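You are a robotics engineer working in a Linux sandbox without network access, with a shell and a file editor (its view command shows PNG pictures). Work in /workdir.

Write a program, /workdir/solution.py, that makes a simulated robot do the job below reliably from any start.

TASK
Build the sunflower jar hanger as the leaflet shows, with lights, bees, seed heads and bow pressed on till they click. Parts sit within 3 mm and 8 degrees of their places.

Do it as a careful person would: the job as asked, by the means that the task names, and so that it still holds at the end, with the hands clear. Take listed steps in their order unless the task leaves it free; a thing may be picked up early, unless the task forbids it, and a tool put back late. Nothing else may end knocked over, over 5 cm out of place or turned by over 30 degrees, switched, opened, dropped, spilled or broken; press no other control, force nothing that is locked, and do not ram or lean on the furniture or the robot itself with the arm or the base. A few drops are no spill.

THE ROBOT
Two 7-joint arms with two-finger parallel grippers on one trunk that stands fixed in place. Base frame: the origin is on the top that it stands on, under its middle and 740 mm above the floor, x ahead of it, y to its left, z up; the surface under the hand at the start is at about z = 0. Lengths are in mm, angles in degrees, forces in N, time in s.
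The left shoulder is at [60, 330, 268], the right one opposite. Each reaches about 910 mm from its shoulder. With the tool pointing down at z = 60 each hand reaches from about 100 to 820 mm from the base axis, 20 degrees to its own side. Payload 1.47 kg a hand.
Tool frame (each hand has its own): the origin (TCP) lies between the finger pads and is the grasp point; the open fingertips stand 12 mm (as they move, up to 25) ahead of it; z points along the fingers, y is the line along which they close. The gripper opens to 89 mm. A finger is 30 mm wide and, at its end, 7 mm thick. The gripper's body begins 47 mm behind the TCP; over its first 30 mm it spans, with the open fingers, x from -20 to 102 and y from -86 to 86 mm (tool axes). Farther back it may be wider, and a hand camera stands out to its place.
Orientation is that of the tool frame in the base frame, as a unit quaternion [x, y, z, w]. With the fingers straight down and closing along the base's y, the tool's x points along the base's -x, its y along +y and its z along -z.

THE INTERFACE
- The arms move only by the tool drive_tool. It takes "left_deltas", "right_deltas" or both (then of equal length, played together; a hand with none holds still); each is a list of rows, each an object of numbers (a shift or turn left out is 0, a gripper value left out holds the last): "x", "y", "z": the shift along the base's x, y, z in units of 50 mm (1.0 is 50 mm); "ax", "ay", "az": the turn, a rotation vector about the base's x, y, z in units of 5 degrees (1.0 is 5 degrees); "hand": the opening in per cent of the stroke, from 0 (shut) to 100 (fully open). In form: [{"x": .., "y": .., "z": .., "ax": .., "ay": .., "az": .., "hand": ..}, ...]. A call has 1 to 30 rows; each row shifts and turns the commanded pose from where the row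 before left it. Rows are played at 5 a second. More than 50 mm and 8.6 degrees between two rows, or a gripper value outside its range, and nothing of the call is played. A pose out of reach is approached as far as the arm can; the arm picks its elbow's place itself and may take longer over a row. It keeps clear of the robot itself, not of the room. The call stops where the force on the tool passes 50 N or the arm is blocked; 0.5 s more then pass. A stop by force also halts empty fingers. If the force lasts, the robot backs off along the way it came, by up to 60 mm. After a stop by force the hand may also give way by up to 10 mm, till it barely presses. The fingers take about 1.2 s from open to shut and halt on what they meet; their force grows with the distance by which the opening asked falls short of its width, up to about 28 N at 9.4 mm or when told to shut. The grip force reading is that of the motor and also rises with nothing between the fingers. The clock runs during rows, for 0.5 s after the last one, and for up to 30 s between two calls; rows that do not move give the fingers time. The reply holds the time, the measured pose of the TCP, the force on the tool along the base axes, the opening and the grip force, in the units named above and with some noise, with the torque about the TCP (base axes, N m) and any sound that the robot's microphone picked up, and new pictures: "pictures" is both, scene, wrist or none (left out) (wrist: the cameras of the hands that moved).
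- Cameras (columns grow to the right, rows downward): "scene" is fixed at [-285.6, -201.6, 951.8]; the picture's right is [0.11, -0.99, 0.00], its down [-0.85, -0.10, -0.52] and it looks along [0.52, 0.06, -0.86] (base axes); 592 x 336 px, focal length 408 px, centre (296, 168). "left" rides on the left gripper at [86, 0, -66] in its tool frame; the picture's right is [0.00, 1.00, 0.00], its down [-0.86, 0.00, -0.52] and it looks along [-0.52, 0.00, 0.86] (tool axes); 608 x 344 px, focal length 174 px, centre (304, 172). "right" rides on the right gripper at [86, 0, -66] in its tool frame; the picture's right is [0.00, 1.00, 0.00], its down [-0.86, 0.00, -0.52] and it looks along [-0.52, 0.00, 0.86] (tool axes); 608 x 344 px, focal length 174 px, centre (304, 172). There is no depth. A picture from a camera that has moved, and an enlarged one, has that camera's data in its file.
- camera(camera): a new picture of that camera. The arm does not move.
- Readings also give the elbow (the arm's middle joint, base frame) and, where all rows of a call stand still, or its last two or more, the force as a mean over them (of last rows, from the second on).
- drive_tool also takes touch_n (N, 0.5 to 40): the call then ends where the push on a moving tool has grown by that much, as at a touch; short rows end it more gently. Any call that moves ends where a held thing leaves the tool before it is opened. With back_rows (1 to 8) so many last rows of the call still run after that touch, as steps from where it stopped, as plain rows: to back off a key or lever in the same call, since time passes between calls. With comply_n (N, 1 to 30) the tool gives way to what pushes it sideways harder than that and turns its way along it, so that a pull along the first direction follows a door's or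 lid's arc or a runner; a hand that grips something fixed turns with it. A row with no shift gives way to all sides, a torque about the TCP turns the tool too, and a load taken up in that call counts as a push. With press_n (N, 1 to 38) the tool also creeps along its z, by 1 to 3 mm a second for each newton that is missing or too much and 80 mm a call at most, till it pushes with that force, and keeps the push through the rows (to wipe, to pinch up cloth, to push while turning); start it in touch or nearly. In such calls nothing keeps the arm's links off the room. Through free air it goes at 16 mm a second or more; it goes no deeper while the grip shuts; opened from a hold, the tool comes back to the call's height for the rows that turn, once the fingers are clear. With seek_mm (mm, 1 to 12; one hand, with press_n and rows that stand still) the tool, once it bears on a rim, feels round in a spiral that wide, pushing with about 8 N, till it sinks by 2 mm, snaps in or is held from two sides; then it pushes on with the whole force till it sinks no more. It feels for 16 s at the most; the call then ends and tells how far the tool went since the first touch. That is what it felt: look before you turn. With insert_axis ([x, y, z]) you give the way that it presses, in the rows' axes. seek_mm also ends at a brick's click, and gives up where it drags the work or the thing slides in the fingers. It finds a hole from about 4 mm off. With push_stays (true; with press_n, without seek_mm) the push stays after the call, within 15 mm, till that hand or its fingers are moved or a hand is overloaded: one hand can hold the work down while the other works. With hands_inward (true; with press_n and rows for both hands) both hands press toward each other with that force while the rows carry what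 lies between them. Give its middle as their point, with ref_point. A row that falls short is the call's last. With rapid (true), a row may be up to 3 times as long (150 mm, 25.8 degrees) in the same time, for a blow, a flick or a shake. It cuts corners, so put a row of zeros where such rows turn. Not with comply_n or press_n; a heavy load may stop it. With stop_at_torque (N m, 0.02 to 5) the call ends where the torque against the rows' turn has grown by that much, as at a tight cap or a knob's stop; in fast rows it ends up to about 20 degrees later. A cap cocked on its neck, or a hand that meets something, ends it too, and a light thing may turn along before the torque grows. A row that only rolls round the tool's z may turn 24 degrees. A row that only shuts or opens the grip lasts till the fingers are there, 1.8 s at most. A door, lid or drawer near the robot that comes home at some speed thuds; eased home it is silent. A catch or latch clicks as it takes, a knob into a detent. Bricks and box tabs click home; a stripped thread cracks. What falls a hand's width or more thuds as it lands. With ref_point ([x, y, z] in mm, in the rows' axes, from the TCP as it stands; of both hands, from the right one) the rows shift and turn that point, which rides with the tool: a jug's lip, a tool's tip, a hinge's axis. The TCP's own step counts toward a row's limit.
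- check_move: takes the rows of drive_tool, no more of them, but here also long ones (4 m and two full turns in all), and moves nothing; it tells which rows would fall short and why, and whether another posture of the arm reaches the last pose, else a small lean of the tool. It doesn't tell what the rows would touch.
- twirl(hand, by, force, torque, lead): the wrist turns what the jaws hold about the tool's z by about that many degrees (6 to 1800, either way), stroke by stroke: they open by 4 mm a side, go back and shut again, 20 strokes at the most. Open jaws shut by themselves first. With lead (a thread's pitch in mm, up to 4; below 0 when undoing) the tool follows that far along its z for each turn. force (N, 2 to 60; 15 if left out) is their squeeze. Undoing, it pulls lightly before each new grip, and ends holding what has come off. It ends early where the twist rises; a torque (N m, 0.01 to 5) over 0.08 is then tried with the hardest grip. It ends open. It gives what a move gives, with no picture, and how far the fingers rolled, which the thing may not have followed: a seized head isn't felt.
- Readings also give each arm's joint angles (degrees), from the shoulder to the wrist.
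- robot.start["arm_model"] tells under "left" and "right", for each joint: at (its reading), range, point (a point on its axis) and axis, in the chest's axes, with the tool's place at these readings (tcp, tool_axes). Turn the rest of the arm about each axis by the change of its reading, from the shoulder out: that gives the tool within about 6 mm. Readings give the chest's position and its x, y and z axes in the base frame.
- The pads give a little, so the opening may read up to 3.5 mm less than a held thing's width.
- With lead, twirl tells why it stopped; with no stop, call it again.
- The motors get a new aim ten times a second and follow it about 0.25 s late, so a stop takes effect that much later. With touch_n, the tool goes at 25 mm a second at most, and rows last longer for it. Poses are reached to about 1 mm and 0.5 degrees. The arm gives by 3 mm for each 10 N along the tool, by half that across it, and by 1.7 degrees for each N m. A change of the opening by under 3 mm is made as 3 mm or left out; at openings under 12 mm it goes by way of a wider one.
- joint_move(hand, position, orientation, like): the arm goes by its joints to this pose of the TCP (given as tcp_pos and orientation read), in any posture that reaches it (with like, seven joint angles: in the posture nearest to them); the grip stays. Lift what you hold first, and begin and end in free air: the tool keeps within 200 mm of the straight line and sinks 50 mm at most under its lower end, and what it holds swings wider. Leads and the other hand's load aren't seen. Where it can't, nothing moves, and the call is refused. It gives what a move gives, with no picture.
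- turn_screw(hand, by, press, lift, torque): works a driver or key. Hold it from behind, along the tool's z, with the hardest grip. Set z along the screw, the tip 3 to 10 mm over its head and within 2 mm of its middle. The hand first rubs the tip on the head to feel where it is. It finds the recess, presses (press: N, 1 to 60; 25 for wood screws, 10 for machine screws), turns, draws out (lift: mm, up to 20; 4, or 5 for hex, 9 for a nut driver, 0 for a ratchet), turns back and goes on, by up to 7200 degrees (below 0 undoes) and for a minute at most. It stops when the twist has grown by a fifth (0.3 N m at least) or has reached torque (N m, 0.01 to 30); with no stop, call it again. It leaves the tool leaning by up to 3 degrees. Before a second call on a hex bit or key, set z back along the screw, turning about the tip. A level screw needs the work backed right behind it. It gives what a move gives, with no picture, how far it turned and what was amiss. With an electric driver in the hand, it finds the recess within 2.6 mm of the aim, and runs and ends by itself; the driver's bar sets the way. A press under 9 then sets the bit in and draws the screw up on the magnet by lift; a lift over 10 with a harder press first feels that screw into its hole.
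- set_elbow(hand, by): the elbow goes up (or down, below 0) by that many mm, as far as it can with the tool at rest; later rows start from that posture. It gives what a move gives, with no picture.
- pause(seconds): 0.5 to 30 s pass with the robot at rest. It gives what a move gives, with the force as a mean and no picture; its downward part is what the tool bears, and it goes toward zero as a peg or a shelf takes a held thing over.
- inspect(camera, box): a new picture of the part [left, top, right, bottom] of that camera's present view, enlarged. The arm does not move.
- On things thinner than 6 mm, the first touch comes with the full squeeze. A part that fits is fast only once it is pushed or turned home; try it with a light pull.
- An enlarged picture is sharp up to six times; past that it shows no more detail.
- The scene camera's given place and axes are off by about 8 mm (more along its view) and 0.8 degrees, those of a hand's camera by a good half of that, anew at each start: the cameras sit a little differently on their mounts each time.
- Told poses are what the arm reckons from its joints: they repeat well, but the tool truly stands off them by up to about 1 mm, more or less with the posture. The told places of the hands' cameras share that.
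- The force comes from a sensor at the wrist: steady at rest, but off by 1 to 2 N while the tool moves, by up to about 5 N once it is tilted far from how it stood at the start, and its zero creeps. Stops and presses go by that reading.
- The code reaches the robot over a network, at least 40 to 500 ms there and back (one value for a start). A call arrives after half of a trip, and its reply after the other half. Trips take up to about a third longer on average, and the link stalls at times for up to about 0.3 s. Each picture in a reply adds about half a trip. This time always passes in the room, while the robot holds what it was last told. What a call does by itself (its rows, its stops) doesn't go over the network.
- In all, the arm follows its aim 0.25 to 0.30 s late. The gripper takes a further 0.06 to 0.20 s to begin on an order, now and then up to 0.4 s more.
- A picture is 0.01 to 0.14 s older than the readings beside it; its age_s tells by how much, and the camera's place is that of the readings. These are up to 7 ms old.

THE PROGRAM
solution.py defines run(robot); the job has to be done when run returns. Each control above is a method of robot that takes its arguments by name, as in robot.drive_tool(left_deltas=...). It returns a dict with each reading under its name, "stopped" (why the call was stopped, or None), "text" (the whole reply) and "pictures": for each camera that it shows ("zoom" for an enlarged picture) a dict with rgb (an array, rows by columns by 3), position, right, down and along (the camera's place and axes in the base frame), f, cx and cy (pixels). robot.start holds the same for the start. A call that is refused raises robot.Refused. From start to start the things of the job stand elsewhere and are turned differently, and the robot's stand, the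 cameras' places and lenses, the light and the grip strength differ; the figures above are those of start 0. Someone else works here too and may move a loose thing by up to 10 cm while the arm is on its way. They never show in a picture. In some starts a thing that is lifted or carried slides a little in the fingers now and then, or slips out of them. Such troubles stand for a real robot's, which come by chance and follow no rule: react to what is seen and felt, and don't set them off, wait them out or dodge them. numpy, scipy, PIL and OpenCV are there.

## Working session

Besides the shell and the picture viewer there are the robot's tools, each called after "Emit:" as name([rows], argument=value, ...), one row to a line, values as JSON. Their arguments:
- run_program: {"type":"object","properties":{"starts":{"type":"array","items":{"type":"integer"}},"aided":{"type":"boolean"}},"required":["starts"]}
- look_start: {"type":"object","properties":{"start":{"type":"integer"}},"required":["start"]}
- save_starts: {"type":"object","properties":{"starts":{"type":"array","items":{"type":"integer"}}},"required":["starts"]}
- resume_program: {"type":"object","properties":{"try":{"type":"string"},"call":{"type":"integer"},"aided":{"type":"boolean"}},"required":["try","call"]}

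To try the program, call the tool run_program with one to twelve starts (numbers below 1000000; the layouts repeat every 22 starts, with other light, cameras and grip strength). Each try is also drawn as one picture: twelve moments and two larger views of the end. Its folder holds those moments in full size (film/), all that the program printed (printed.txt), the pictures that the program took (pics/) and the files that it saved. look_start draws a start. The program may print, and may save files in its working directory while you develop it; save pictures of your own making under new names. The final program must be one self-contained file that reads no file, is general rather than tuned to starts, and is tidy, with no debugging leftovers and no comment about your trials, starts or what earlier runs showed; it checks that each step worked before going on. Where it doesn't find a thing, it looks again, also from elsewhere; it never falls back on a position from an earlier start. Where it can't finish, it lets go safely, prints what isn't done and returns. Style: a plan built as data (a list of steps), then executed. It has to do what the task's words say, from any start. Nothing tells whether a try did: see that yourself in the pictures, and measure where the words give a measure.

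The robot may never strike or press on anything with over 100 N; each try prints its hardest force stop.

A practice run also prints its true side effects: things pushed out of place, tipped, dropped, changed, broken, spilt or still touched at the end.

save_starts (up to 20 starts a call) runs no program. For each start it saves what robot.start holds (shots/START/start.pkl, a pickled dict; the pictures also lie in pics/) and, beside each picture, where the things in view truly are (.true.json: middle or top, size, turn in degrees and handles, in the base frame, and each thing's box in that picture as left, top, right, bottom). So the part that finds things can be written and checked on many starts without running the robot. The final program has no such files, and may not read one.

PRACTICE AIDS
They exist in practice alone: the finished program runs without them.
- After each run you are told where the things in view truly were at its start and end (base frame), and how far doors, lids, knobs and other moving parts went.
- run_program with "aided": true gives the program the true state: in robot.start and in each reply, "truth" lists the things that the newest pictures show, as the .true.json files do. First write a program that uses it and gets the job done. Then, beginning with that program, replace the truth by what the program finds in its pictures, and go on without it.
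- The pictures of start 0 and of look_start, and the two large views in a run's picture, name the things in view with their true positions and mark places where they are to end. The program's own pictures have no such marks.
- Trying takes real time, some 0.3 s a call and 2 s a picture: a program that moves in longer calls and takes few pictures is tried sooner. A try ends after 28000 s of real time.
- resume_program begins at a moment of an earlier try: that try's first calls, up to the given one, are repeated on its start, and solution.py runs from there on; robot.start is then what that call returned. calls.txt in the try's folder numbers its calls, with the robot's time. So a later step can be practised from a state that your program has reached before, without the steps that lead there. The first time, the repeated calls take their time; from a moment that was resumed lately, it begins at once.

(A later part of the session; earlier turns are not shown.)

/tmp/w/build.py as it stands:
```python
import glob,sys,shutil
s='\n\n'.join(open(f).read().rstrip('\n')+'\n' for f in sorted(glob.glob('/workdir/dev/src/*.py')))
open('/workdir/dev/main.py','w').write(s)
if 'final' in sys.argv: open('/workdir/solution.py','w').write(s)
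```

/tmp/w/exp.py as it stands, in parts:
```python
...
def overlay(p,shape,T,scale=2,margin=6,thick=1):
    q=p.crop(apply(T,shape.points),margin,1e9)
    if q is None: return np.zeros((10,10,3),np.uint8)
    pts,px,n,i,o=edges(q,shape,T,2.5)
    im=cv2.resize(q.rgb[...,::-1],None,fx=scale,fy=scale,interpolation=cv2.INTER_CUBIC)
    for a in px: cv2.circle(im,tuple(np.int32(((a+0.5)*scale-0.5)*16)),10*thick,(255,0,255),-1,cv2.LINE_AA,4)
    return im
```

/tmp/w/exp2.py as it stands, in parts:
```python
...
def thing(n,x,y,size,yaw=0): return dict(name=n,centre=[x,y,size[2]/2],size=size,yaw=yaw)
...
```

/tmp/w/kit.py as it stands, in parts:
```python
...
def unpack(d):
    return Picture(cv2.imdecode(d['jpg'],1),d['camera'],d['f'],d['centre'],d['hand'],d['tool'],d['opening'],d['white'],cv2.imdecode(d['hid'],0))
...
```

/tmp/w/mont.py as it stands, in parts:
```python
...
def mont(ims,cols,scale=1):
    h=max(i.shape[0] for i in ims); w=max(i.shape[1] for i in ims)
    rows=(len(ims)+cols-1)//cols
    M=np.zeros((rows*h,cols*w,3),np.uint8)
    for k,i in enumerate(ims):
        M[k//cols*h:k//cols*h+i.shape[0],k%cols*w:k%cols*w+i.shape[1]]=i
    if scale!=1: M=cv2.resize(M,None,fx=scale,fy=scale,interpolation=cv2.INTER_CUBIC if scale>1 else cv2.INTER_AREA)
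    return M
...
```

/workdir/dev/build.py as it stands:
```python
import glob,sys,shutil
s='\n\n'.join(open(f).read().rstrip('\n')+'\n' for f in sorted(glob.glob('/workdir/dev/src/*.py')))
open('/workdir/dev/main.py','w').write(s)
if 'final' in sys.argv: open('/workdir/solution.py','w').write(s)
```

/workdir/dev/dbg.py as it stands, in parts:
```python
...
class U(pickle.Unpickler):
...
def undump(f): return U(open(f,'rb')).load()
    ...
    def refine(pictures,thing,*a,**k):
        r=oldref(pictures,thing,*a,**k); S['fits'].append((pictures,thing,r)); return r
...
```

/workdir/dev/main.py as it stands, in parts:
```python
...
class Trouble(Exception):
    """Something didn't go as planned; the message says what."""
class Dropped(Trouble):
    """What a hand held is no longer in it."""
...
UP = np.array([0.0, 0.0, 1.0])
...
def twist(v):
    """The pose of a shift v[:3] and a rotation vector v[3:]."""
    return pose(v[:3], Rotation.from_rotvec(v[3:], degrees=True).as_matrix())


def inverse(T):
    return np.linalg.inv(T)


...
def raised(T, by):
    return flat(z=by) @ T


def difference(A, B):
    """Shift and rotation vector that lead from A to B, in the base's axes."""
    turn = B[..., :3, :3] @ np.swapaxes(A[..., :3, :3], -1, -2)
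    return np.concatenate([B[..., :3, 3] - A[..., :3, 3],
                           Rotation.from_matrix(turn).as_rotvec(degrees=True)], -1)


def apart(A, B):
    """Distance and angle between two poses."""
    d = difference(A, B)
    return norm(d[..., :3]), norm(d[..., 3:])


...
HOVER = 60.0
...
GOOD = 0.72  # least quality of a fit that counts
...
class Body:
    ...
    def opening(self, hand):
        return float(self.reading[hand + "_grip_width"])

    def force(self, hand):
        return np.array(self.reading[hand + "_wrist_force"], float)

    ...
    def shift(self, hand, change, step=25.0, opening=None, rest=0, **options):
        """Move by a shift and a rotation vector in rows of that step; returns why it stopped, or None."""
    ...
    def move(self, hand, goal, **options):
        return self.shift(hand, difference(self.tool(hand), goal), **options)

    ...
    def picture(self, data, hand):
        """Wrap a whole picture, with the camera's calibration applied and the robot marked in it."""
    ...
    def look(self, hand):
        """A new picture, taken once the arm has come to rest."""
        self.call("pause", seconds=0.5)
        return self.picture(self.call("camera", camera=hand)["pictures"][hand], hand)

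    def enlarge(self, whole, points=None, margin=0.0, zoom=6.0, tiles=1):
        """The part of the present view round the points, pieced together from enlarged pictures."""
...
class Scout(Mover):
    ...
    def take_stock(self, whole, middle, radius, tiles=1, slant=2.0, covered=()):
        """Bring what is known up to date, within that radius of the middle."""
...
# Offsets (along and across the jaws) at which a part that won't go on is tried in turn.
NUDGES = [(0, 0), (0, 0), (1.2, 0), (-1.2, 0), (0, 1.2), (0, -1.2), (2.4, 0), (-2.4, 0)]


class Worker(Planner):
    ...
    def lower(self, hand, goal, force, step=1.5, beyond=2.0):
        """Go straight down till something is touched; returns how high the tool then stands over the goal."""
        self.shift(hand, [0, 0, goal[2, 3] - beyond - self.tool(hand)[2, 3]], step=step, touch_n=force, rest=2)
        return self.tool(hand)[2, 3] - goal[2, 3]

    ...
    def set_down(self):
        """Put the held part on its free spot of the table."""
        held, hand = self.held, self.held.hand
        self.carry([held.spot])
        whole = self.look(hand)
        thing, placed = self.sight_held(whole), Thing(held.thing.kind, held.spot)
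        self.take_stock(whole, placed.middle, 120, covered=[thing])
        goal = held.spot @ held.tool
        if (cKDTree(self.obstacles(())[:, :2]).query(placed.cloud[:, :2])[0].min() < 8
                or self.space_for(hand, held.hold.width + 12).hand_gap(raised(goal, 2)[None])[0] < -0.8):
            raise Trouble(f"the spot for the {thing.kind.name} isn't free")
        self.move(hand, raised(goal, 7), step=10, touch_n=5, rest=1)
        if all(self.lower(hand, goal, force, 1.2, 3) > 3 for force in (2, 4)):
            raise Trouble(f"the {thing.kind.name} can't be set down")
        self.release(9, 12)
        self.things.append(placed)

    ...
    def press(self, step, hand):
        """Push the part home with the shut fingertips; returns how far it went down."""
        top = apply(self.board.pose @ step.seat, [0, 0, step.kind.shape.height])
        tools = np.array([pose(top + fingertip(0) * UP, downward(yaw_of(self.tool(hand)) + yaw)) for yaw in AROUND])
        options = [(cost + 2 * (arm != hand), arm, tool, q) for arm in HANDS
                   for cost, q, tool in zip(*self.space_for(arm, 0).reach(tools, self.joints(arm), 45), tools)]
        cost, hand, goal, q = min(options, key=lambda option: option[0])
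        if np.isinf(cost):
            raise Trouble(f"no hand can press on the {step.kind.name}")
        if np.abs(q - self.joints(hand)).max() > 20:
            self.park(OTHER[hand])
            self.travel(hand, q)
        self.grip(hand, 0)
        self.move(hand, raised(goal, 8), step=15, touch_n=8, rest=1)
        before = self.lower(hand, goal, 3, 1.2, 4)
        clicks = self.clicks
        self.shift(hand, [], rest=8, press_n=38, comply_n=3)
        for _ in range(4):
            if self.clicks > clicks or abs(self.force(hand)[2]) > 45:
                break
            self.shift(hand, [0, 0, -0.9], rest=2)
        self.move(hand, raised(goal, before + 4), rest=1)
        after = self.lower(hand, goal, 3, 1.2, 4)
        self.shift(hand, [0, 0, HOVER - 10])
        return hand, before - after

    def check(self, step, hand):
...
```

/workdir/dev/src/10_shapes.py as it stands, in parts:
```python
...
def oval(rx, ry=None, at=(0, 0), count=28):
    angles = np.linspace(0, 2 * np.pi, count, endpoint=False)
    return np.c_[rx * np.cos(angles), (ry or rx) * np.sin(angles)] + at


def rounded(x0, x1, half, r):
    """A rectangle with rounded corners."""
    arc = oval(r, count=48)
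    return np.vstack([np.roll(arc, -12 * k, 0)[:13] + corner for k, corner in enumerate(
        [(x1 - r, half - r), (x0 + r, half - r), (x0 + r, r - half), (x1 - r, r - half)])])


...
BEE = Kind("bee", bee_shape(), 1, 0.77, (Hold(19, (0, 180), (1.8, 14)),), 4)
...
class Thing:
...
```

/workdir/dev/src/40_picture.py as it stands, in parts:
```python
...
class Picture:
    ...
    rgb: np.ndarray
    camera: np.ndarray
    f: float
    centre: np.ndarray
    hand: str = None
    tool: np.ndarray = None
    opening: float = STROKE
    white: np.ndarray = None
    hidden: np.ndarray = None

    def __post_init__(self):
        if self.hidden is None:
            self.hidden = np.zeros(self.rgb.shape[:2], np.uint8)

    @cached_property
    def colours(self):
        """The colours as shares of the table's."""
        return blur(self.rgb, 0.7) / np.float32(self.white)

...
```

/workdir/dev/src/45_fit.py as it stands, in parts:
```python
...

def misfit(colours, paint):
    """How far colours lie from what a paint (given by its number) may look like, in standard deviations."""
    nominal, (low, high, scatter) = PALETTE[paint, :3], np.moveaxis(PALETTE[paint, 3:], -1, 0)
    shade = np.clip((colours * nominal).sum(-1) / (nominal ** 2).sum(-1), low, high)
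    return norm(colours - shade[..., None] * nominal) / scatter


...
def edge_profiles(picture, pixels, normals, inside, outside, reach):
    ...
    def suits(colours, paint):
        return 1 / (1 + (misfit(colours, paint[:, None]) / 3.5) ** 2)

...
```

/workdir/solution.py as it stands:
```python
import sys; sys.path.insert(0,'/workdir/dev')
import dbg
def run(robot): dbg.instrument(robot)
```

View /workdir/v/a.png

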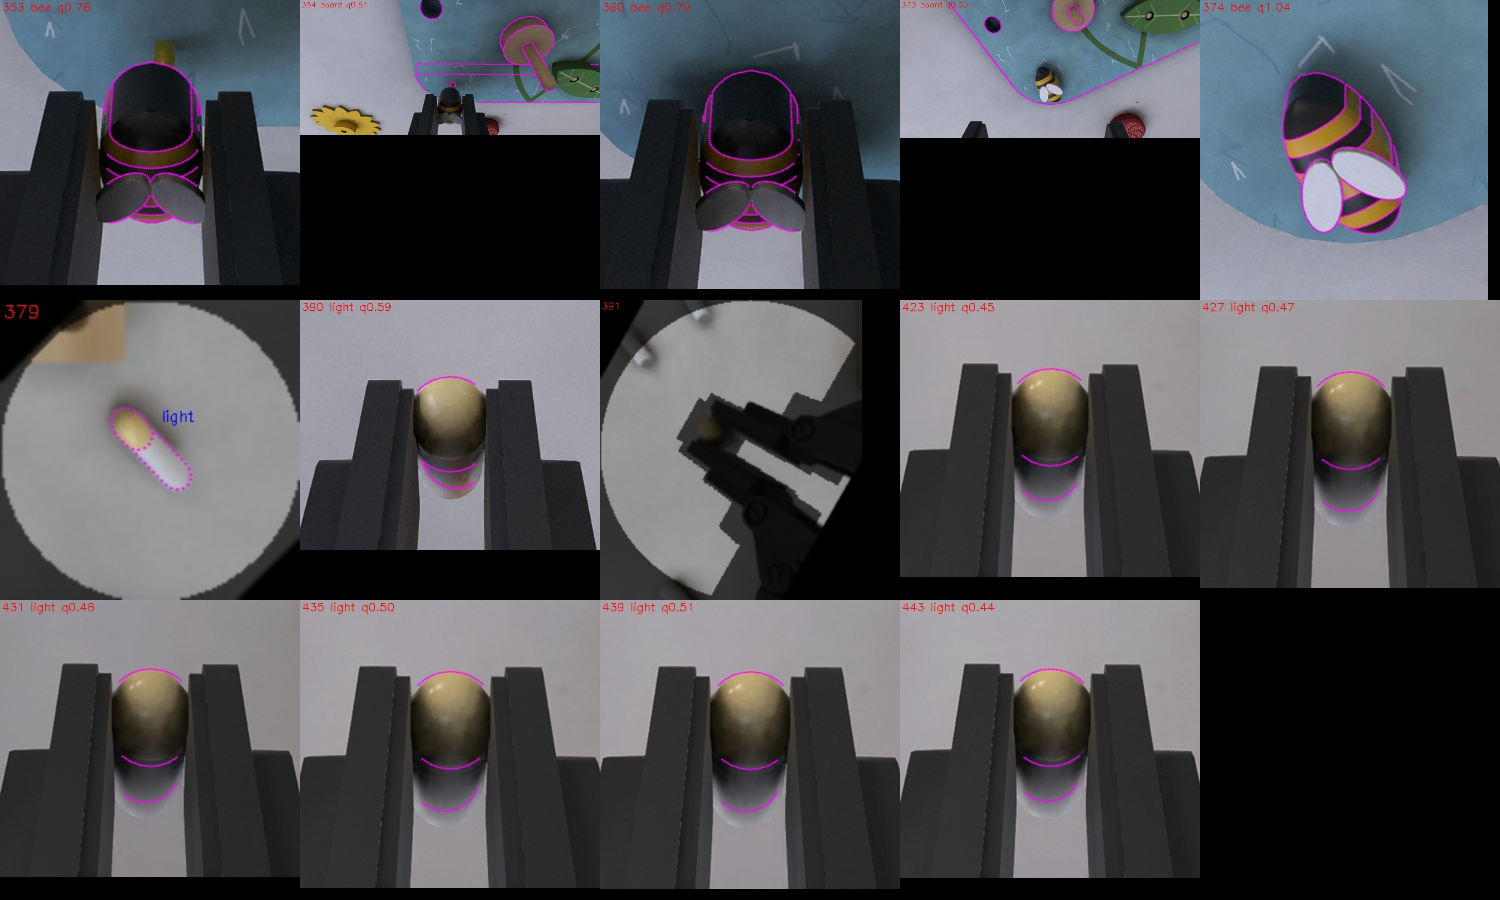

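```bash
cd /workdir/dev; python3 - <<'E'
import re
def sub(f,a,b,n=1):
    s=open('src/'+f).read(); assert s.count(a)>=1,(f,a); open('src/'+f,'w').write(s.replace(a,b) if n==0 else s.replace(a,b,n))
sub('45_fit.py','def misfit(colours, paint):\n    """How far colours lie from what a paint (given by its number) may look like, in standard deviations."""','def misfit(colours, paint, gloom=1.0):\n    """How far colours lie from what a paint (given by its number) may look like, in standard deviations."""')
sub('45_fit.py','(nominal ** 2).sum(-1), low, high)','(nominal ** 2).sum(-1), gloom * low, high)')
sub('45_fit.py','misfit(colours, paint[:, None])','misfit(colours, paint[:, None], picture.gloom)')
sub('40_picture.py','    hidden: np.ndarray = None\n','    hidden: np.ndarray = None\n    gloom: float = 1.0  # share of the usual light that may be left in the shadows\n')
sub('10_shapes.py','''    arc = oval(r, count=48)
    return np.vstack([np.roll(arc, -12 * k, 0)[:13] + corner for k, corner in enumerate(
        [(x1 - r, half - r), (x0 + r, half - r), (x0 + r, r - half), (x1 - r, r - half)])])''','''    arcs = [np.roll(oval(r, count=48), -12 * k, 0)[:13] + corner for k, corner in enumerate(
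        [(x1 - r, half - r), (x0 + r, half - r), (x0 + r, r - half), (x1 - r, r - half)])]
    return np.vstack([np.r_[np.linspace(arcs[k - 1][-1], arcs[k][0], 10)[1:-1], arcs[k]] for k in range(4)])''')
E
cat > ed.py <<'E'
def sub(f,a,b,n=1):
    import glob
    f=glob.glob('/workdir/dev/src/'+f+'*')[0]
    s=open(f).read(); assert s.count(a)>=1,(f,a); assert n==0 or s.count(a)==1,('many',f,a); open(f,'w').write(s.replace(a,b))
def setm(f,name,text):
    "replace a method or function by name"
    import glob,re
    f=glob.glob('/workdir/dev/src/'+f+'*')[0]; L=open(f).read().split('\n')
    i=[k for k,l in enumerate(L) if re.match(r'\s*def '+name+r'\(',l)]; assert len(i)==1,(name,i); i=i[0]; ind=len(L[i])-len(L[i].lstrip()); j=i+1
    while j<len(L) and (not L[j].strip() or len(L[j])-len(L[j].lstrip())>ind): j+=1
    while not L[j-1].strip(): j-=1
    L[i:j]=text.strip('\n').split('\n') if text else []; open(f,'w').write('\n'.join(L))
E
python3 build.py; python3 - <<'E'
from dbg import *
ims=[]
for f in ['/workdir/runs/020_start9/st/0390_held.pkl']+sorted(glob.glob('/workdir/runs/020_start16/st/04*FAIL.pkl'))[:1]+['/workdir/runs/020_start9/st/0353_held.pkl','/workdir/runs/020_start9/st/0360_held.pkl']:
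    d=undump(f); p=unpack(d['pics'][0]); h=d['held']
    tool=h.tool if 'FAIL' in f or h.thing.kind is BEE else min(h.hold.tools,key=lambda T:sum(apart(T,h.tool)))
    g=Thing(h.thing.kind,p.tool@inverse(tool)); ims.append(overlay(p,[g],1.3,14))
    for gl in (1,0.3):
        p=unpack(d['pics'][0]); p.gloom=gl
        th,q=refine([p],g,[2,2,1,2,2,2],(3,1.5,0.7)); print(f[-25:],gl,q,difference(inverse(p.tool)@g.pose,inverse(p.tool)@th.pose)); 
    ims.append(overlay(p,[th],1.3,14))
cv2.imwrite('../v/a.png',mont([cv2.resize(i,None,fx=380/max(i.shape),fy=380/max(i.shape)) for i in ims],4))
E
```

```text
0_start9/st/0390_held.pkl 1 0.4999106048712504 [-0.12 -0.2   0.33  0.48  1.78  0.87]
0_start9/st/0390_held.pkl 0.3 0.650018025149321 [-0.09  0.89  0.33  0.22  0.96  0.34]
/0419_sight_held_FAIL.pkl 1 0.39564963860550156 [ 0.18  0.48  0.84 -0.1   0.8  -0.36]
/0419_sight_held_FAIL.pkl 0.3 0.6578527912367977 [ 0.12 -0.19  1.29 -0.12  1.22 -0.35]
0_start9/st/0353_held.pkl 1 0.7585685017030931 [ 0.02 -0.01 -0.03  0.02 -0.    0.  ]
0_start9/st/0353_held.pkl 0.3 1.05077943528896 [ 0.04 -0.02 -0.   -0.11  0.1   0.23]
0_start9/st/0360_held.pkl 1 0.6920292702506168 [ 0.06 -0.01 -0.05  0.08  0.04  0.03]
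0_start9/st/0360_held.pkl 0.3 1.0158004455883947 [ 0.13 -0.04 -0.05  0.02  0.2   0.31]
```

View /workdir/v/a.png

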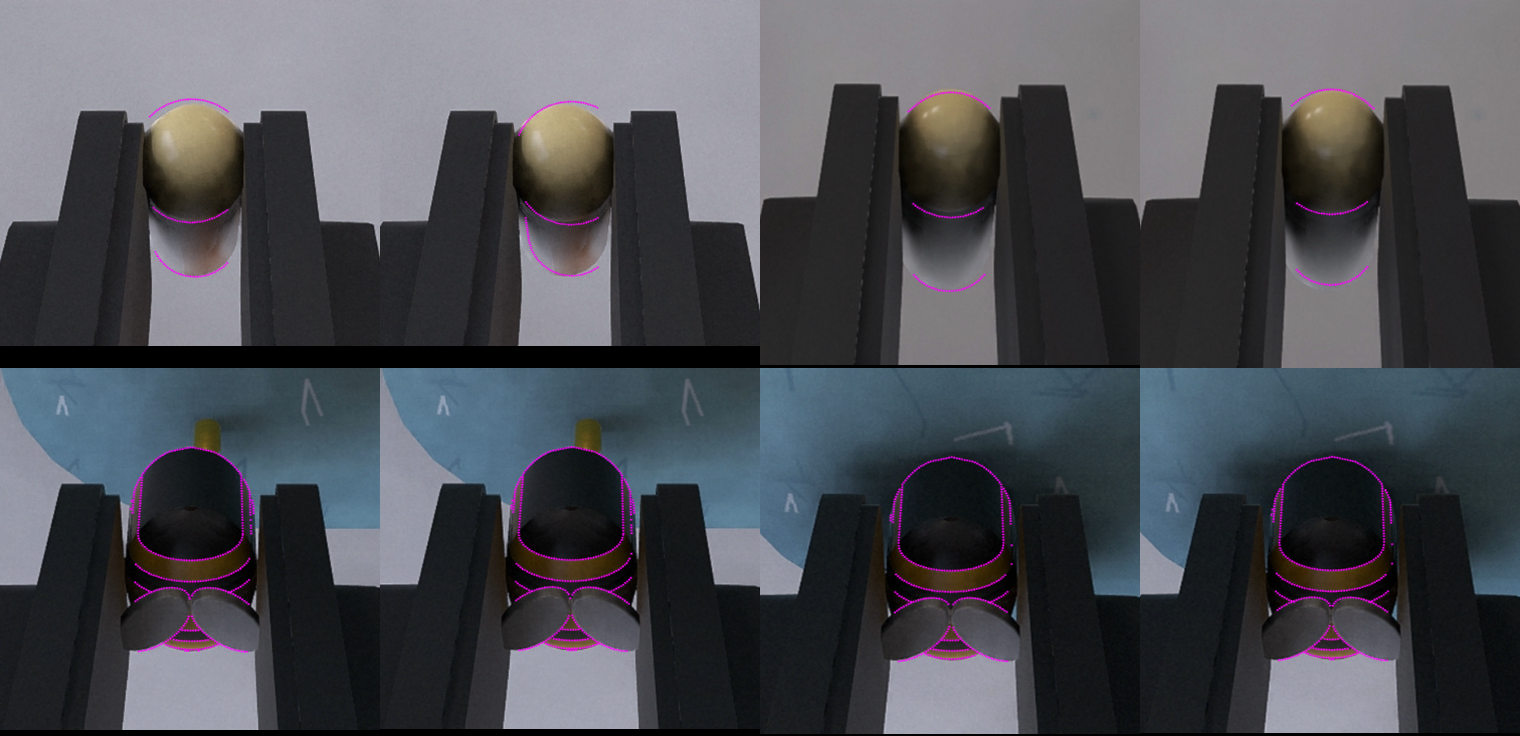

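```bash
cd /workdir/dev; python3 - <<'E'
from ed import *
sub('90','''NUDGES = [(0, 0), (0, 0), (1.2, 0), (-1.2, 0), (0, 1.2), (0, -1.2), (2.4, 0), (-2.4, 0)]
''','''NUDGES = [(0, 0), (0, 0), (1.2, 0), (-1.2, 0), (0, 1.2), (0, -1.2), (2.4, 0), (-2.4, 0)]
GIVE = np.array([0.15, 0.15, 0.33])  # how far an arm gives for each newton
''')
setm('90','sight_held','''
    def in_hand(self):
        """The held part, where it is taken to be."""
        held = self.held
        if self.opening(held.hand) < held.hold.width - 7:
            raise Dropped(f"the {held.thing.kind.name} is no longer in the fingers")
        return Thing(held.thing.kind, self.tool(held.hand) @ inverse(held.tool))

    def sight_held(self, whole):
        """Measure how the part sits in the fingers; returns it."""
        held, tool, guess = self.held, self.tool(self.held.hand), self.in_hand()
        squash = min(self.opening(held.hand) / 18.5, 1.0) if held.hold.shut else 1.0
        picture = replace(self.enlarge(whole, guess.points, 10), gloom=0.3)
        thing, quality = refine([picture], guess, [2, 2, 1, 2, 2, 2], (3, 1.5, 0.7), squash)
        if quality < GOOD + 0.1:
            slid = [Thing(guess.kind, tool @ twist([x, 0, z, 0, pitch, 0]) @ inverse(held.tool))
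                    for x, z in ((0, 0), (-6, 0), (6, 0), (0, 5)) for pitch in (0, -12, 12)]
            thing, quality = max([(thing, quality + 0.1)] + [
                refine([picture], start, [4, 4, 4, 6, 6, 4], (5, 3, 1.5, 0.7), squash) for start in slid], key=lambda found: found[1])
        if quality < 0.55:
            raise Trouble(f"the {guess.kind.name} can't be made out in the fingers")
        held.tool = inverse(thing.pose) @ tool
        return thing
''')
sub('90','''        whole = self.look(hand)
        thing, placed = self.sight_held(whole), Thing(held.thing.kind, held.spot)
        self.take_stock(whole, placed.middle, 120, covered=[thing])
''','''        whole = self.look(hand)
        thing, placed = self.in_hand(), Thing(held.thing.kind, held.spot)
        self.take_stock(whole, placed.middle, 120, covered=[thing])
''')
sub('90','''        self.move(hand, raised(goal, 8), step=15, touch_n=8, rest=1)
        before = self.lower(hand, goal, 3, 1.2, 4)
        clicks = self.clicks
        self.shift(hand, [], rest=8, press_n=38, comply_n=3)
        for _ in range(4):
            if self.clicks > clicks or abs(self.force(hand)[2]) > 45:
                break
            self.shift(hand, [0, 0, -0.9], rest=2)
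        self.move(hand, raised(goal, before + 4), rest=1)
        after = self.lower(hand, goal, 3, 1.2, 4)
        self.shift(hand, [0, 0, HOVER - 10])
        return hand, before - after
''','''        self.move(hand, raised(goal, 8), step=15, touch_n=8, rest=3)
        idle, clicks = self.force(hand), self.clicks
        before = self.lower(hand, goal, 3, 1.2, 4)
        pushed = np.zeros(3)
        for load in (12, 20, 28, 35, 41, 45, 46, 46):
            push = GIVE * (self.force(hand) - idle - load * UP)
            if self.clicks > clicks or self.shift(hand, push, rest=3):
                break
            pushed += push
        self.shift(hand, -pushed, step=5)
        self.move(hand, raised(goal, before + 4), rest=1)
        after = self.lower(hand, goal, 3, 1.2, 4)
        self.shift(hand, [0, 0, HOVER - 10])
        return hand, before - after
''')
E
python3 build.py; python3 -c "import dbg"
```

```text
(no output)
```

Emit:
run_program(starts=[9,16,5,8,14,15], aided=true)

```text
start 9: the program ran to its end; ended at 997 s after 823 calls; force stops 1, the hardest at 52 N; side effects: jar light is still touched; picture: runs/021_start9/film.png
truly, at the start (base frame, mm): jar shaped board middle [384.0, -215.0, 27.0], turned -81.0 degrees; wooden leaf middle [167.0, -199.0, 5.0], turned 89.0 degrees; wooden leaf middle [298.0, -611.0, 5.0], turned 147.0 degrees; wooden leaf middle [518.0, -537.0, 5.0], turned -19.0 degrees; large orange petal ring middle [251.0, -755.0, 6.0], turned 25.0 degrees; large yellow petal ring middle [222.0, -482.0, 6.0], turned -67.0 degrees; small orange petal ring middle [623.0, -672.0, 6.0], turned 179.0 degrees; small yellow petal ring middle [602.0, -492.0, 6.0], turned -175.0 degrees; raffia band middle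 [289.0, 21.0, 6.0], turned -97.0 degrees; welcome plate middle [299.0, 93.0, 5.0], turned 5.0 degrees; peg light middle [182.0, 102.0, 6.0], turned -137.0 degrees; peg light middle [229.0, 139.0, 6.0], turned -145.0 degrees; peg light middle [287.0, 323.0, 6.0], turned -134.0 degrees; peg light middle [218.0, -102.0, 6.0], turned 135.0 degrees; peg light middle [419.0, 31.0, 6.0], turned 40.0 degrees; resin bee middle [552.0, 88.0, 7.0], turned 60.0 degrees
truly, at the end (base frame, mm): jar shaped board middle [386.0, -214.0, 27.0], turned -81.0 degrees; wooden leaf middle [335.0, -266.0, 17.0], turned 114.0 degrees; wooden leaf middle [428.0, -342.0, 17.0], turned 161.0 degrees; wooden leaf middle [461.0, -281.0, 17.0], turned -61.0 degrees; large orange petal ring middle [251.0, -755.0, 6.0], turned 25.0 degrees; large yellow petal ring middle [222.0, -482.0, 6.0], turned -67.0 degrees; small orange petal ring middle [623.0, -672.0, 6.0], turned 179.0 degrees; small yellow petal ring middle [602.0, -492.0, 6.0], turned -175.0 degrees; raffia band middle [365.0, -86.0, 18.0], turned -81.0 degrees; welcome plate middle [323.0, -151.0, 17.0], turned 9.0 degrees; peg light middle [436.0, -200.0, 18.0], turned -136.0 degrees; peg light middle [113.0, 536.0, 562.0], turned 73.0 degrees; resin bee middle [390.0, -152.0, 20.0], turned 100.0 degrees; resin bee middle [344.0, -208.0, 20.0], turned 99.0 degrees; resin bee middle [333.0, -368.0, 20.0], turned 99.0 degrees; red seed head middle [390.0, -457.0, 6.0], turned 84.0 degrees
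leaf 3: there is no free way for the left arm
raffia band: the band isn't where it was
light 2: the light can't be set down
light 2: the light doesn't sit right
light 2: the light isn't where it was
light 2: the light can't be set down
light 2: the light can't be made out in the fingers
light 3: the light doesn't sit right
light 3: the light isn't where it was
light 3: the light can't be set down
light 3: the light can't be set down
light 3: the light can't be set down
light 3: the light can't be set down
light 3: the light can't be set down
light 3: the light can't be set down
light 3: the light can't be set down
light 3: the light can't be set down
Stopped: the light 3 can't be fitted.
Not done: light 3, light 4, light 5, large orange ring, small orange ring, large yellow ring, small yellow ring, red seed head, brown seed head, bow

start 16: the program ran to its end; ended at 576 s after 488 calls; force stops 0; side effects: jar light is still touched; picture: runs/021_start16/film.png
truly, at the start (base frame, mm): jar shaped board middle [321.0, -202.0, 27.0], turned 88.0 degrees; wooden leaf middle [180.0, -511.0, 5.0], turned 86.0 degrees; wooden leaf middle [478.0, -305.0, 5.0], turned -163.0 degrees; wooden leaf middle [289.0, -428.0, 5.0], turned -4.0 degrees; large orange petal ring middle [305.0, -525.0, 6.0], turned -93.0 degrees; large yellow petal ring middle [414.0, -478.0, 6.0], turned 96.0 degrees; small orange petal ring middle [489.0, -710.0, 6.0], turned 121.0 degrees; small yellow petal ring middle [600.0, -476.0, 6.0], turned -16.0 degrees; raffia band middle [323.0, 30.0, 6.0], turned 85.0 degrees; welcome plate middle [581.0, 260.0, 5.0], turned -115.0 degrees; peg light middle [192.0, 105.0, 6.0], turned 163.0 degrees; peg light middle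 [479.0, 78.0, 6.0], turned 110.0 degrees; peg light middle [435.0, 62.0, 6.0], turned -176.0 degrees; peg light middle [224.0, 267.0, 6.0], turned 144.0 degrees; peg light middle [491.0, -129.0, 6.0], turned 27.0 degrees; resin bee middle [458.0, 335.0, 7.0], turned 125.0 degrees
truly, at the end (base frame, mm): jar shaped board middle [321.0, -202.0, 27.0], turned 88.0 degrees; wooden leaf middle [381.0, -161.0, 17.0], turned -77.0 degrees; wooden leaf middle [260.0, -123.0, 17.0], turned -72.0 degrees; wooden leaf middle [304.0, -69.0, 17.0], turned 150.0 degrees; large orange petal ring middle [305.0, -525.0, 6.0], turned -93.0 degrees; large yellow petal ring middle [414.0, -478.0, 6.0], turned 96.0 degrees; small yellow petal ring middle [600.0, -476.0, 6.0], turned -16.0 degrees; raffia band middle [317.0, -332.0, 18.0], turned 88.0 degrees; welcome plate middle [371.0, -277.0, 17.0], turned 178.0 degrees; peg light middle [192.0, 105.0, 6.0], turned 163.0 degrees; peg light middle [479.0, 78.0, 6.0], turned 110.0 degrees; peg light middle [435.0, 62.0, 6.0], turned -176.0 degrees; peg light middle [224.0, 267.0, 6.0], turned 144.0 degrees; peg light middle [114.0, 536.0, 563.0], turned 149.0 degrees; resin bee middle [361.0, -217.0, 20.0], turned -92.0 degrees; resin bee middle [305.0, -263.0, 20.0], turned -92.0 degrees
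light 1: the light can't be set down
light 1: the light can't be set down
light 1: the light can't be set down
light 1: the light can't be set down
light 1: the light can't be set down
light 1: the light can't be set down
light 1: the light can't be set down
light 1: the light can't be set down
light 1: the light can't be set down
light 1: the light can't be set down
Stopped: the light 1 can't be fitted.
Not done: light 1, light 2, light 3, light 4, light 5, large orange ring, small orange ring, large yellow ring, small yellow ring, red seed head, brown seed head, bow

start 5: the program ran to its end; ended at 1510 s after 1167 calls; force stops 0; side effects: none; picture: runs/021_start5/film.png
truly, at the start (base frame, mm): jar shaped board middle [362.0, -189.0, 27.0], turned -90.0 degrees; wooden leaf middle [140.0, -206.0, 5.0], turned 6.0 degrees; large orange petal ring middle [257.0, -552.0, 6.0], turned -7.0 degrees; large yellow petal ring middle [631.0, -593.0, 6.0], turned 133.0 degrees; small orange petal ring middle [353.0, -715.0, 6.0], turned -84.0 degrees; small yellow petal ring middle [431.0, -440.0, 6.0], turned -30.0 degrees; raffia band middle [437.0, 28.0, 6.0], turned -94.0 degrees; welcome plate middle [280.0, 340.0, 5.0], turned 134.0 degrees; peg light middle [451.0, 262.0, 6.0], turned -21.0 degrees; peg light middle [197.0, 237.0, 6.0], turned 65.0 degrees; peg light middle [128.0, 30.0, 6.0], turned -147.0 degrees; peg light middle [621.0, 69.0, 6.0], turned 6.0 degrees; peg light middle [506.0, 166.0, 6.0], turned 120.0 degrees; resin bee middle [433.0, 131.0, 7.0], turned 76.0 degrees; resin bee middle [405.0, 358.0, 7.0], turned 0.0 degrees; resin bee middle [324.0, 55.0, 7.0], turned 18.0 degrees
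truly, at the end (base frame, mm): jar shaped board middle [362.0, -188.0, 27.0], turned -90.0 degrees; wooden leaf middle [304.0, -231.0, 17.0], turned -75.0 degrees; wooden leaf middle [383.0, -321.0, 17.0], turned -28.0 degrees; wooden leaf middle [425.0, -265.0, 17.0], turned 110.0 degrees; large orange petal ring middle [257.0, -552.0, 6.0], turned -7.0 degrees; large yellow petal ring middle [631.0, -593.0, 6.0], turned 133.0 degrees; small orange petal ring middle [353.0, -715.0, 6.0], turned -84.0 degrees; small yellow petal ring middle [431.0, -440.0, 6.0], turned -30.0 degrees; raffia band middle [362.0, -58.0, 18.0], turned -90.0 degrees; welcome plate middle [310.0, -114.0, 17.0], turned 0.0 degrees; peg light middle [197.0, 237.0, 6.0], turned 65.0 degrees; peg light middle [337.0, -473.0, 6.0], turned -43.0 degrees; peg light middle [522.0, 120.0, 6.0], turned -153.0 degrees; resin bee middle [322.0, -175.0, 20.0], turned 90.0 degrees; resin bee middle [285.0, -331.0, 20.0], turned 90.0 degrees; resin bee middle [376.0, -127.0, 20.0], turned 90.0 degrees
leaf 1: there is no free way for the left arm
bee 3: the bee can't be brought to its place in this grip
bee 3: the bee can't be brought to its place in this grip
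light 1: the light won't go on
light 2: the light won't go on
light 3: the light won't go on
light 3: the light can't be made out in the fingers
light 3: the light can't be made out in the fingers
light 3: the light isn't where it was
light 3: the light is no longer in the fingers
Stopped: the part slipped out of the fingers.
Not done: light 3, light 4, light 5, large orange ring, small orange ring, large yellow ring, small yellow ring, red seed head, brown seed head, bow

start 8: the program ran to its end; ended at 651 s after 519 calls; force stops 0; side effects: jar light is still touched; picture: runs/021_start8/film.png
truly, at the start (base frame, mm): jar shaped board middle [322.0, -145.0, 27.0], turned -177.0 degrees; wooden leaf middle [279.0, -312.0, 5.0], turned 21.0 degrees; wooden leaf middle [445.0, -340.0, 5.0], turned -173.0 degrees; large orange petal ring middle [343.0, -429.0, 6.0], turned -86.0 degrees; large yellow petal ring middle [347.0, -702.0, 6.0], turned -177.0 degrees; small orange petal ring middle [482.0, -657.0, 6.0], turned 69.0 degrees; small yellow petal ring middle [482.0, -503.0, 6.0], turned 61.0 degrees; raffia band middle [376.0, 29.0, 6.0], turned -85.0 degrees; welcome plate middle [299.0, 117.0, 5.0], turned 9.0 degrees; peg light middle [461.0, 195.0, 6.0], turned 151.0 degrees; peg light middle [636.0, 60.0, 6.0], turned 8.0 degrees; peg light middle [482.0, 120.0, 6.0], turned 166.0 degrees; peg light middle [303.0, 174.0, 6.0], turned 87.0 degrees; peg light middle [215.0, 110.0, 6.0], turned -164.0 degrees; resin bee middle [587.0, 104.0, 7.0], turned 62.0 degrees; resin bee middle [593.0, 245.0, 7.0], turned -125.0 degrees
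truly, at the end (base frame, mm): jar shaped board middle [322.0, -145.0, 27.0], turned -176.0 degrees; wooden leaf middle [276.0, -90.0, 17.0], turned 19.0 degrees; wooden leaf middle [249.0, -214.0, 17.0], turned 23.0 degrees; wooden leaf middle [190.0, -176.0, 17.0], turned 65.0 degrees; large orange petal ring middle [343.0, -429.0, 6.0], turned -86.0 degrees; large yellow petal ring middle [347.0, -702.0, 6.0], turned -177.0 degrees; small orange petal ring middle [482.0, -657.0, 6.0], turned 69.0 degrees; small yellow petal ring middle [482.0, -503.0, 6.0], turned 61.0 degrees; raffia band middle [452.0, -137.0, 18.0], turned -177.0 degrees; welcome plate middle [392.0, -88.0, 17.0], turned -87.0 degrees; peg light middle [117.0, 536.0, 563.0], turned 68.0 degrees; peg light middle [636.0, 60.0, 6.0], turned 8.0 degrees; peg light middle [482.0, 120.0, 6.0], turned 166.0 degrees; peg light middle [303.0, 174.0, 6.0], turned 87.0 degrees; resin bee middle [175.0, -78.0, 20.0], turned 4.0 degrees; resin bee middle [332.0, -105.0, 20.0], turned 4.0 degrees
leaf 1: there is no free way for the left arm
light 1: the light can't be set down
light 1: the light can't be set down
light 1: the light can't be set down
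light 1: the light can't be set down
light 1: the light can't be set down
light 1: the light can't be set down
light 1: the light can't be set down
light 1: the light can't be set down
light 1: the light can't be set down
light 1: the light can't be set down
Stopped: the light 1 can't be fitted.
Not done: light 1, light 2, light 3, light 4, light 5, large orange ring, small orange ring, large yellow ring, small yellow ring, red seed head, brown seed head, bow

start 14: the program ran to its end; ended at 335 s after 312 calls; force stops 0; side effects: none; picture: runs/021_start14/film.png
truly, at the start (base frame, mm): jar shaped board middle [341.0, -189.0, 27.0], turned -89.0 degrees; wooden leaf middle [318.0, -415.0, 5.0], turned -99.0 degrees; wooden leaf middle [215.0, -412.0, 5.0], turned 18.0 degrees; large orange petal ring middle [304.0, -553.0, 6.0], turned 15.0 degrees; large yellow petal ring middle [455.0, -555.0, 6.0], turned -48.0 degrees; small orange petal ring middle [319.0, -741.0, 6.0], turned 89.0 degrees; small yellow petal ring middle [405.0, -429.0, 6.0], turned -84.0 degrees; raffia band middle [324.0, 25.0, 6.0], turned 81.0 degrees; welcome plate middle [299.0, 113.0, 5.0], turned -27.0 degrees; peg light middle [447.0, 22.0, 6.0], turned 101.0 degrees; peg light middle [497.0, -81.0, 6.0], turned 49.0 degrees; peg light middle [283.0, 311.0, 6.0], turned 172.0 degrees; peg light middle [399.0, 302.0, 6.0], turned 131.0 degrees; peg light middle [150.0, -119.0, 6.0], turned 146.0 degrees; resin bee middle [592.0, 77.0, 7.0], turned -137.0 degrees; resin bee middle [497.0, 48.0, 7.0], turned 65.0 degrees
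truly, at the end (base frame, mm): jar shaped board middle [341.0, -189.0, 27.0], turned -89.0 degrees; wooden leaf middle [284.0, -233.0, 17.0], turned -74.0 degrees; wooden leaf middle [407.0, -264.0, 17.0], turned -69.0 degrees; wooden leaf middle [366.0, -321.0, 17.0], turned -27.0 degrees; large orange petal ring middle [304.0, -553.0, 6.0], turned 15.0 degrees; large yellow petal ring middle [455.0, -555.0, 6.0], turned -48.0 degrees; small orange petal ring middle [319.0, -741.0, 6.0], turned 89.0 degrees; small yellow petal ring middle [405.0, -429.0, 6.0], turned -84.0 degrees; raffia band middle [339.0, -59.0, 18.0], turned 92.0 degrees; welcome plate middle [288.0, -117.0, 17.0], turned 1.0 degrees; peg light middle [447.0, 22.0, 6.0], turned 101.0 degrees; peg light middle [497.0, -81.0, 6.0], turned 49.0 degrees; peg light middle [283.0, 311.0, 6.0], turned 172.0 degrees; peg light middle [399.0, 302.0, 6.0], turned 131.0 degrees; peg light middle [150.0, -119.0, 6.0], turned 146.0 degrees; resin bee middle [592.0, 77.0, 7.0], turned -137.0 degrees
leaf 2: the fingers didn't close on the leaf
leaf 2: the leaf isn't where it was
bee 2: there is no free way for the left arm
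bee 2: there is no free way for the left arm
bee 2: there is no free way for the left arm
bee 2: there is no free way for the right arm
bee 2: there is no free way for the left arm
bee 2: there is no free way for the left arm
bee 2: there is no free way for the left arm
bee 2: there is no free way for the right arm
bee 2: there is no free way for the right arm
bee 2: there is no free way for the right arm
Stopped: the bee 2 can't be fitted.
Not done: bee 2, bee 3, light 1, light 2, light 3, light 4, light 5, large orange ring, small orange ring, large yellow ring, small yellow ring, red seed head, brown seed head, bow

start 15: the program ran to its end; ended at 676 s after 528 calls; force stops 0; side effects: jar light is still touched; picture: runs/021_start15/film.png
truly, at the start (base frame, mm): jar shaped board middle [348.0, -207.0, 27.0], turned -89.0 degrees; wooden leaf middle [259.0, -733.0, 5.0], turned 2.0 degrees; wooden leaf middle [308.0, -646.0, 5.0], turned -174.0 degrees; wooden leaf middle [404.0, -593.0, 5.0], turned -51.0 degrees; large orange petal ring middle [94.0, -473.0, 6.0], turned 56.0 degrees; large yellow petal ring middle [441.0, -485.0, 6.0], turned 85.0 degrees; small orange petal ring middle [585.0, -600.0, 6.0], turned -109.0 degrees; small yellow petal ring middle [568.0, -708.0, 6.0], turned 94.0 degrees; raffia band middle [234.0, 13.0, 6.0], turned -90.0 degrees; welcome plate middle [130.0, -168.0, 5.0], turned -31.0 degrees; peg light middle [162.0, 337.0, 6.0], turned 99.0 degrees; peg light middle [485.0, 23.0, 6.0], turned 93.0 degrees; peg light middle [456.0, 86.0, 6.0], turned 153.0 degrees; peg light middle [298.0, 273.0, 6.0], turned 77.0 degrees; peg light middle [419.0, 290.0, 6.0], turned 118.0 degrees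; resin bee middle [187.0, 136.0, 7.0], turned 137.0 degrees
truly, at the end (base frame, mm): jar shaped board middle [348.0, -208.0, 27.0], turned -89.0 degrees; wooden leaf middle [414.0, -284.0, 17.0], turned 111.0 degrees; wooden leaf middle [374.0, -340.0, 17.0], turned -27.0 degrees; wooden leaf middle [292.0, -252.0, 17.0], turned -73.0 degrees; large orange petal ring middle [94.0, -473.0, 6.0], turned 56.0 degrees; large yellow petal ring middle [441.0, -485.0, 6.0], turned 85.0 degrees; small orange petal ring middle [585.0, -600.0, 6.0], turned -109.0 degrees; small yellow petal ring middle [568.0, -708.0, 6.0], turned 94.0 degrees; raffia band middle [345.0, -78.0, 18.0], turned -89.0 degrees; welcome plate middle [294.0, -136.0, 17.0], turned 1.0 degrees; peg light middle [162.0, 337.0, 6.0], turned 99.0 degrees; peg light middle [485.0, 23.0, 6.0], turned 93.0 degrees; peg light middle [113.0, 535.0, 563.0], turned 151.0 degrees; peg light middle [298.0, 273.0, 6.0], turned 77.0 degrees; peg light middle [419.0, 290.0, 6.0], turned 118.0 degrees; resin bee middle [308.0, -196.0, 20.0], turned 92.0 degrees
welcome plate: the fingers didn't close on the plate
welcome plate: the plate isn't where it was
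light 1: the light can't be set down
light 1: the light can't be set down
light 1: the light can't be set down
light 1: the light can't be set down
light 1: the light can't be set down
light 1: the light can't be set down
light 1: the light can't be set down
light 1: the light can't be set down
light 1: the light can't be set down
light 1: the light can't be set down
Stopped: the light 1 can't be fitted.
Not done: light 1, light 2, light 3, light 4, light 5, large orange ring, small orange ring, large yellow ring, small yellow ring, red seed head, brown seed head, bow
```

```bash
cd /workdir; sed -n '/STEP light 1/,$p' runs/021_start9/trace.txt | cut -c1-175 | sed 's/ T\[.*//' | head -70; sed -n '/STEP light 1/,$p' runs/021_start8/trace.txt | cut -c1-175 | head -9;  grep -h "PRESS bee" runs/021_start*/trace.txt | cut -d' ' -f5- | tr '\n' ';'
```

```text
[388 445s] STEP light 1 real 479
[388 445s]  plan light 1 cpu1 light@[419.4, 30.2, 6.2] y134.0 l89.0 right c7.2 tilt25 open 25 -> [275.0, 19.0]
[393 451s]   stock [419.0, 30.0] 61.55 cpu0 found ['light@[419.1, 32.0, 6.2] y133.9 l89.0
[399 460s]   picked w 12.4
[404 466s]   stock [275.0, 19.0] 120 cpu0 found [] unk 0 known 8
[406 472s]   lower F 2 left 1.7 off [0.2, -0.4] F [0.6, 0.2, -0.1]
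[409 476s]  plan light 1 cpu1 light@[275.3, 19.3, 17.1] y150.0 l0.0 right c0.9 tilt0 open 25 
[415 482s]   stock [275.0, 19.0] 61.55 cpu0 found ['light@[275.0, 19.7, 17.1] y-1.7 l0.0
[421 492s]   picked w 12.4
[426 496s]   held q1.03 n 1 moved [-0.0, 0.0, -0.1, 0.5, 0.6, 0.0] w 12.4 light@[460.2, -153.4, 40.9] y99.6 l0.5
[427 496s]   board q1.05 n 1 moved [-0.1, 0.4, -0.1] [0.02, -0.02, -0.02]
[430 502s]   lower F 4 left 1.0 off [0.5, 0.2] F [0.3, 0.2, 0.2]
[433 503s]   held q0.88 n 1 moved [0.6, 0.3, -0.4, -0.2, 1.2, 0.0] w 12.4 light@[461.2, -154.3, 22.4] y99.1 l1.2
[438 512s]   lower F 3 left 2.2 off [0.5, 0.6] F [0.5, 0.2, 0.1]
[449 528s]   lower F 3 left 2.0 off [0.7, 0.0] F [0.2, 0.6, 0.5]
[450 529s]   PRESS light 1 ('right', np.float64(0.20000000000000284)) clicks 0
[454 531s]   board q1.02 n 1 moved [0.6, 0.2, -0.2] [-0.01, 0.02, 0.02]
[455 531s]   CHECK light 1 q0.91 rel [1.2, 2.1, 0.2, 2.8, -1.2, 0.0] light@[462.3, -154.8, 20.9] y-80.9 l3.1
[455 531s] STEP light 2 real 587
[455 531s]  plan light 2 cpu1 light@[182.4, 101.7, 6.2] y128.7 l89.0 left c10.9 tilt18 open 25 -> [245.0, 19.0]
[466 548s]   stock [182.0, 102.0] 61.55 cpu0 found ['light@[182.0, 101.2, 6.2] y128.7 l89.0
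[472 558s]   picked w 12.4
[479 566s]   stock [245.0, 19.0] 120 cpu0 found [] unk 0 known 7
[481 570s]   lower F 2 left 11.7 off [-0.2, -0.8] F [0.0, 0.8, 0.4]
[482 571s]   lower F 4 left 11.1 off [-0.1, -1.0] F [0.5, -0.9, 1.7]
[482 571s] TROUBLE Trouble the light can't be set down
[487 575s]   stock [185.0, 49.0] 120 cpu0 found [] unk 0 known 7
[489 581s]   lower F 2 left 0.6 off [-0.2, 0.5] F [-0.8, 0.6, 0.9]
[492 584s]  plan light 2 cpu1 light@[185.2, 49.3, 17.1] y180.0 l0.0 right c2.3 tilt0 open 25 
[500 595s]   stock [185.0, 49.0] 61.55 cpu0 found ['light@[185.4, 52.4, 17.1] y-0.4 l0.0
[506 604s]   picked w 12.4
[511 609s]   held q1.10 n 1 moved [0.7, -0.6, -0.1, 0.8, 0.9, -0.0] w 12.4 light@[482.1, -241.9, 41.5] y129.3 l1.0
[512 609s]   board q1.11 n 1 moved [-0.3, -0.2, 0.1] [0.01, 0.0, -0.01]
[515 615s]   lower F 4 left 1.7 off [0.7, -0.1] F [0.2, 0.5, 0.5]
[518 616s]   held q0.84 n 1 moved [0.5, 0.6, 0.3, -0.2, 0.8, 0.0] w 12.4 light@[483.2, -243.9, 22.3] y128.8 l0.9
[523 625s]   lower F 3 left 2.0 off [-0.0, 0.1] F [0.3, 0.5, 0.6]
[534 641s]   lower F 3 left 2.0 off [0.7, 0.1] F [0.2, 0.4, 0.3]
[535 642s]   PRESS light 2 ('right', np.float64(0.0)) clicks 0
[539 645s]   board q0.99 n 1 moved [0.9, 0.1, 0.0] [0.01, -0.0, 0.13]
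[540 645s]   CHECK light 2 q1.00 rel [2.3, 1.3, 0.0, 2.0, -2.6, 0.7] light@[483.9, -245.3, 20.8] y-80.1 l3.2
[540 645s] TROUBLE Trouble the light doesn't sit right
[540 645s]  plan light 2 cpu1 light@[483.9, -245.3, 20.8] y-80.1 l3.2 right c0.4 tilt3 open 25 
[545 649s]   stock [484.0, -245.0] 61.55 cpu0 found [] unk 33 known 7
[545 649s] TROUBLE Trouble the light isn't where it was
[545 649s]  plan light 2 cpu1 light@[229.0, 140.3, 6.2] y122.2 l89.0 left c10.2 tilt18 open 25 -> [275.0, 49.0]
[555 665s]   stock [229.0, 140.0] 61.55 cpu0 found ['light@[229.2, 137.9, 6.2] y121.6 l89.0
[561 675s]   picked w 12.4
[568 684s]   stock [275.0, 49.0] 120 cpu0 found [] unk 0 known 6
[570 688s]   lower F 2 left 14.9 off [0.3, -0.0] F [0.0, 0.6, 0.2]
[571 690s]   lower F 4 left 14.9 off [0.4, -0.0] F [0.0, 0.8, 2.3]
[571 690s] TROUBLE Trouble the light can't be set down
[576 693s]   stock [215.0, 49.0] 120 cpu0 found [] unk 0 known 6
[578 699s]   lower F 2 left 0.5 off [-0.7, 0.2] F [-0.4, 0.7, 1.1]
[581 703s]  plan light 2 cpu0 light@[215.2, 49.3, 17.1] y180.0 l0.0 right c2.2 tilt0 open 25 
[589 714s]   stock [215.0, 49.0] 61.55 cpu0 found ['light@[215.2, 51.7, 17.1] y-1.3 l0.0
[595 724s]   picked w 12.4
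[600 729s]   held q1.17 n 1 moved [0.6, -0.4, -0.3, 0.8, 0.6, 0.0] w 12.4 light@[482.9, -243.3, 57.0] y129.2 l1.0
[601 729s]   board q1.03 n 1 moved [-0.2, 0.2, -0.2] [-0.02, 0.02, -0.0]
[604 735s]   lower F 4 left 21.7 off [5.8, 0.4] F [-2.1, -0.1, 3.6]
[609 738s] TROUBLE Trouble the light can't be made out in the fingers
[615 745s]   held q0.56 n 13 moved [5.5, -1.9, 8.1, 2.1, 5.9, 0.2] w 12.0 light@[479.7, -241.6, 33.7] y129.1 l6.2
[616 745s]   board q1.09 n 1 moved [-1.4, -0.4, 0.3] [0.01, -0.01, -0.49]
[619 749s]   lower F 4 left 12.2 off [0.7, 0.3] F [0.0, 0.4, 0.2]
[624 752s]   held q0.61 n 13 moved [6.7, -1.0, 6.0, 1.0, 14.7, 0.2] w 12.0 light@[480.4, -243.0, 32.4] y129.0 l14.6
[625 752s]   board q1.08 n 1 moved [-0.0, -0.0, -0.1] [0.0, -0.0, -0.03]
[628 758s]   lower F 4 left 5.0 off [-0.3, 0.6] F [0.1, 0.7, 0.1]
[633 761s]   held q0.66 n 13 moved [16.5, -1.5, 9.0, 2.9, 13.1, -0.2] w 12.0 light@[476.1, -237.8, 24.7] y128.2 l13.5
[634 761s]   board q1.09 n 1 moved [-0.0, 0.2, 0.1] [0.03, -0.02, 0.04]
[637 767s]   lower F 4 left -2.5 off [-0.1, 0.1] F [0.1, 0.5, 0.0]
[640 768s]   held q0.86 n 13 moved [-3.2, -0.3, -0.7, 0.3, -0.3, -0.3] w 12.0 light@[482.0, -244.9, 20.9] y129.0 l0.4
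[425 521s] STEP light 1 real 519
[425 521s]  plan light 1 cpu1 light@[461.1, 195.5, 6.2] y-115.0 l89.0 left c8.2 tilt18 open 25 -> [541.0, 226.0]
[430 528s]   stock [461.0, 195.0] 61.55 cpu0 found ['light@[461.3, 195.6, 6.2] y-115.3 l89.0 T[461.0, 195.0, 6.0] y151.0 tilt89 z[-2.0, 14.0]'] unk 0 known 13
[436 539s]   picked w 12.4
[441 546s]   stock [541.0, 226.0] 120 cpu0 found [] unk 0 known 12
[443 551s]   lower F 2 left 9.4 off [-0.0, 0.2] F [0.4, -0.2, 0.5]
[444 552s]   lower F 4 left 9.2 off [0.5, -0.0] F [-0.3, 0.0, 2.5]
[444 552s] TROUBLE Trouble the light can't be set down
[449 556s]   stock [541.0, 226.0] 120 cpu0 found [] unk 0 known 12
PRESS bee 1 ('right', np.float64(1.0)) clicks 1;PRESS bee 1 ('left', np.float64(1.1999999999999957)) clicks 1;PRESS bee 2 ('left', np.float64(1.1000000000000014)) clicks 1;PRESS bee 3 ('right', np.float64(1.1999999999999957)) clicks 1;PRESS bee 1 ('left', np.float64(1.2000000000000028)) clicks 1;PRESS bee 2 ('left', np.float64(1.0999999999999943)) clicks 1;PRESS bee 3 ('left', np.float64(1.2000000000000028)) clicks 1;PRESS bee 1 ('right', np.float64(1.3000000000000043)) clicks 1;PRESS bee 2 ('right', np.float64(1.3000000000000043)) clicks 1;PRESS bee 3 ('right', np.float64(0.8999999999999986)) clicks 1;PRESS bee 1 ('right', np.float64(1.0)) clicks 1;PRESS bee 2 ('left', np.float64(1.3999999999999986)) clicks 1;PRESS bee 3 ('left', np.float64(1.2999999999999972)) clicks 1;PRESS bee 1 ('right', np.float64(1.2000000000000028)) clicks 1;PRESS bee 2 ('right', np.float64(1.3999999999999986)) clicks 1;PRESS bee 3 ('right', np.float64(1.1999999999999957)) clicks 1;
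```

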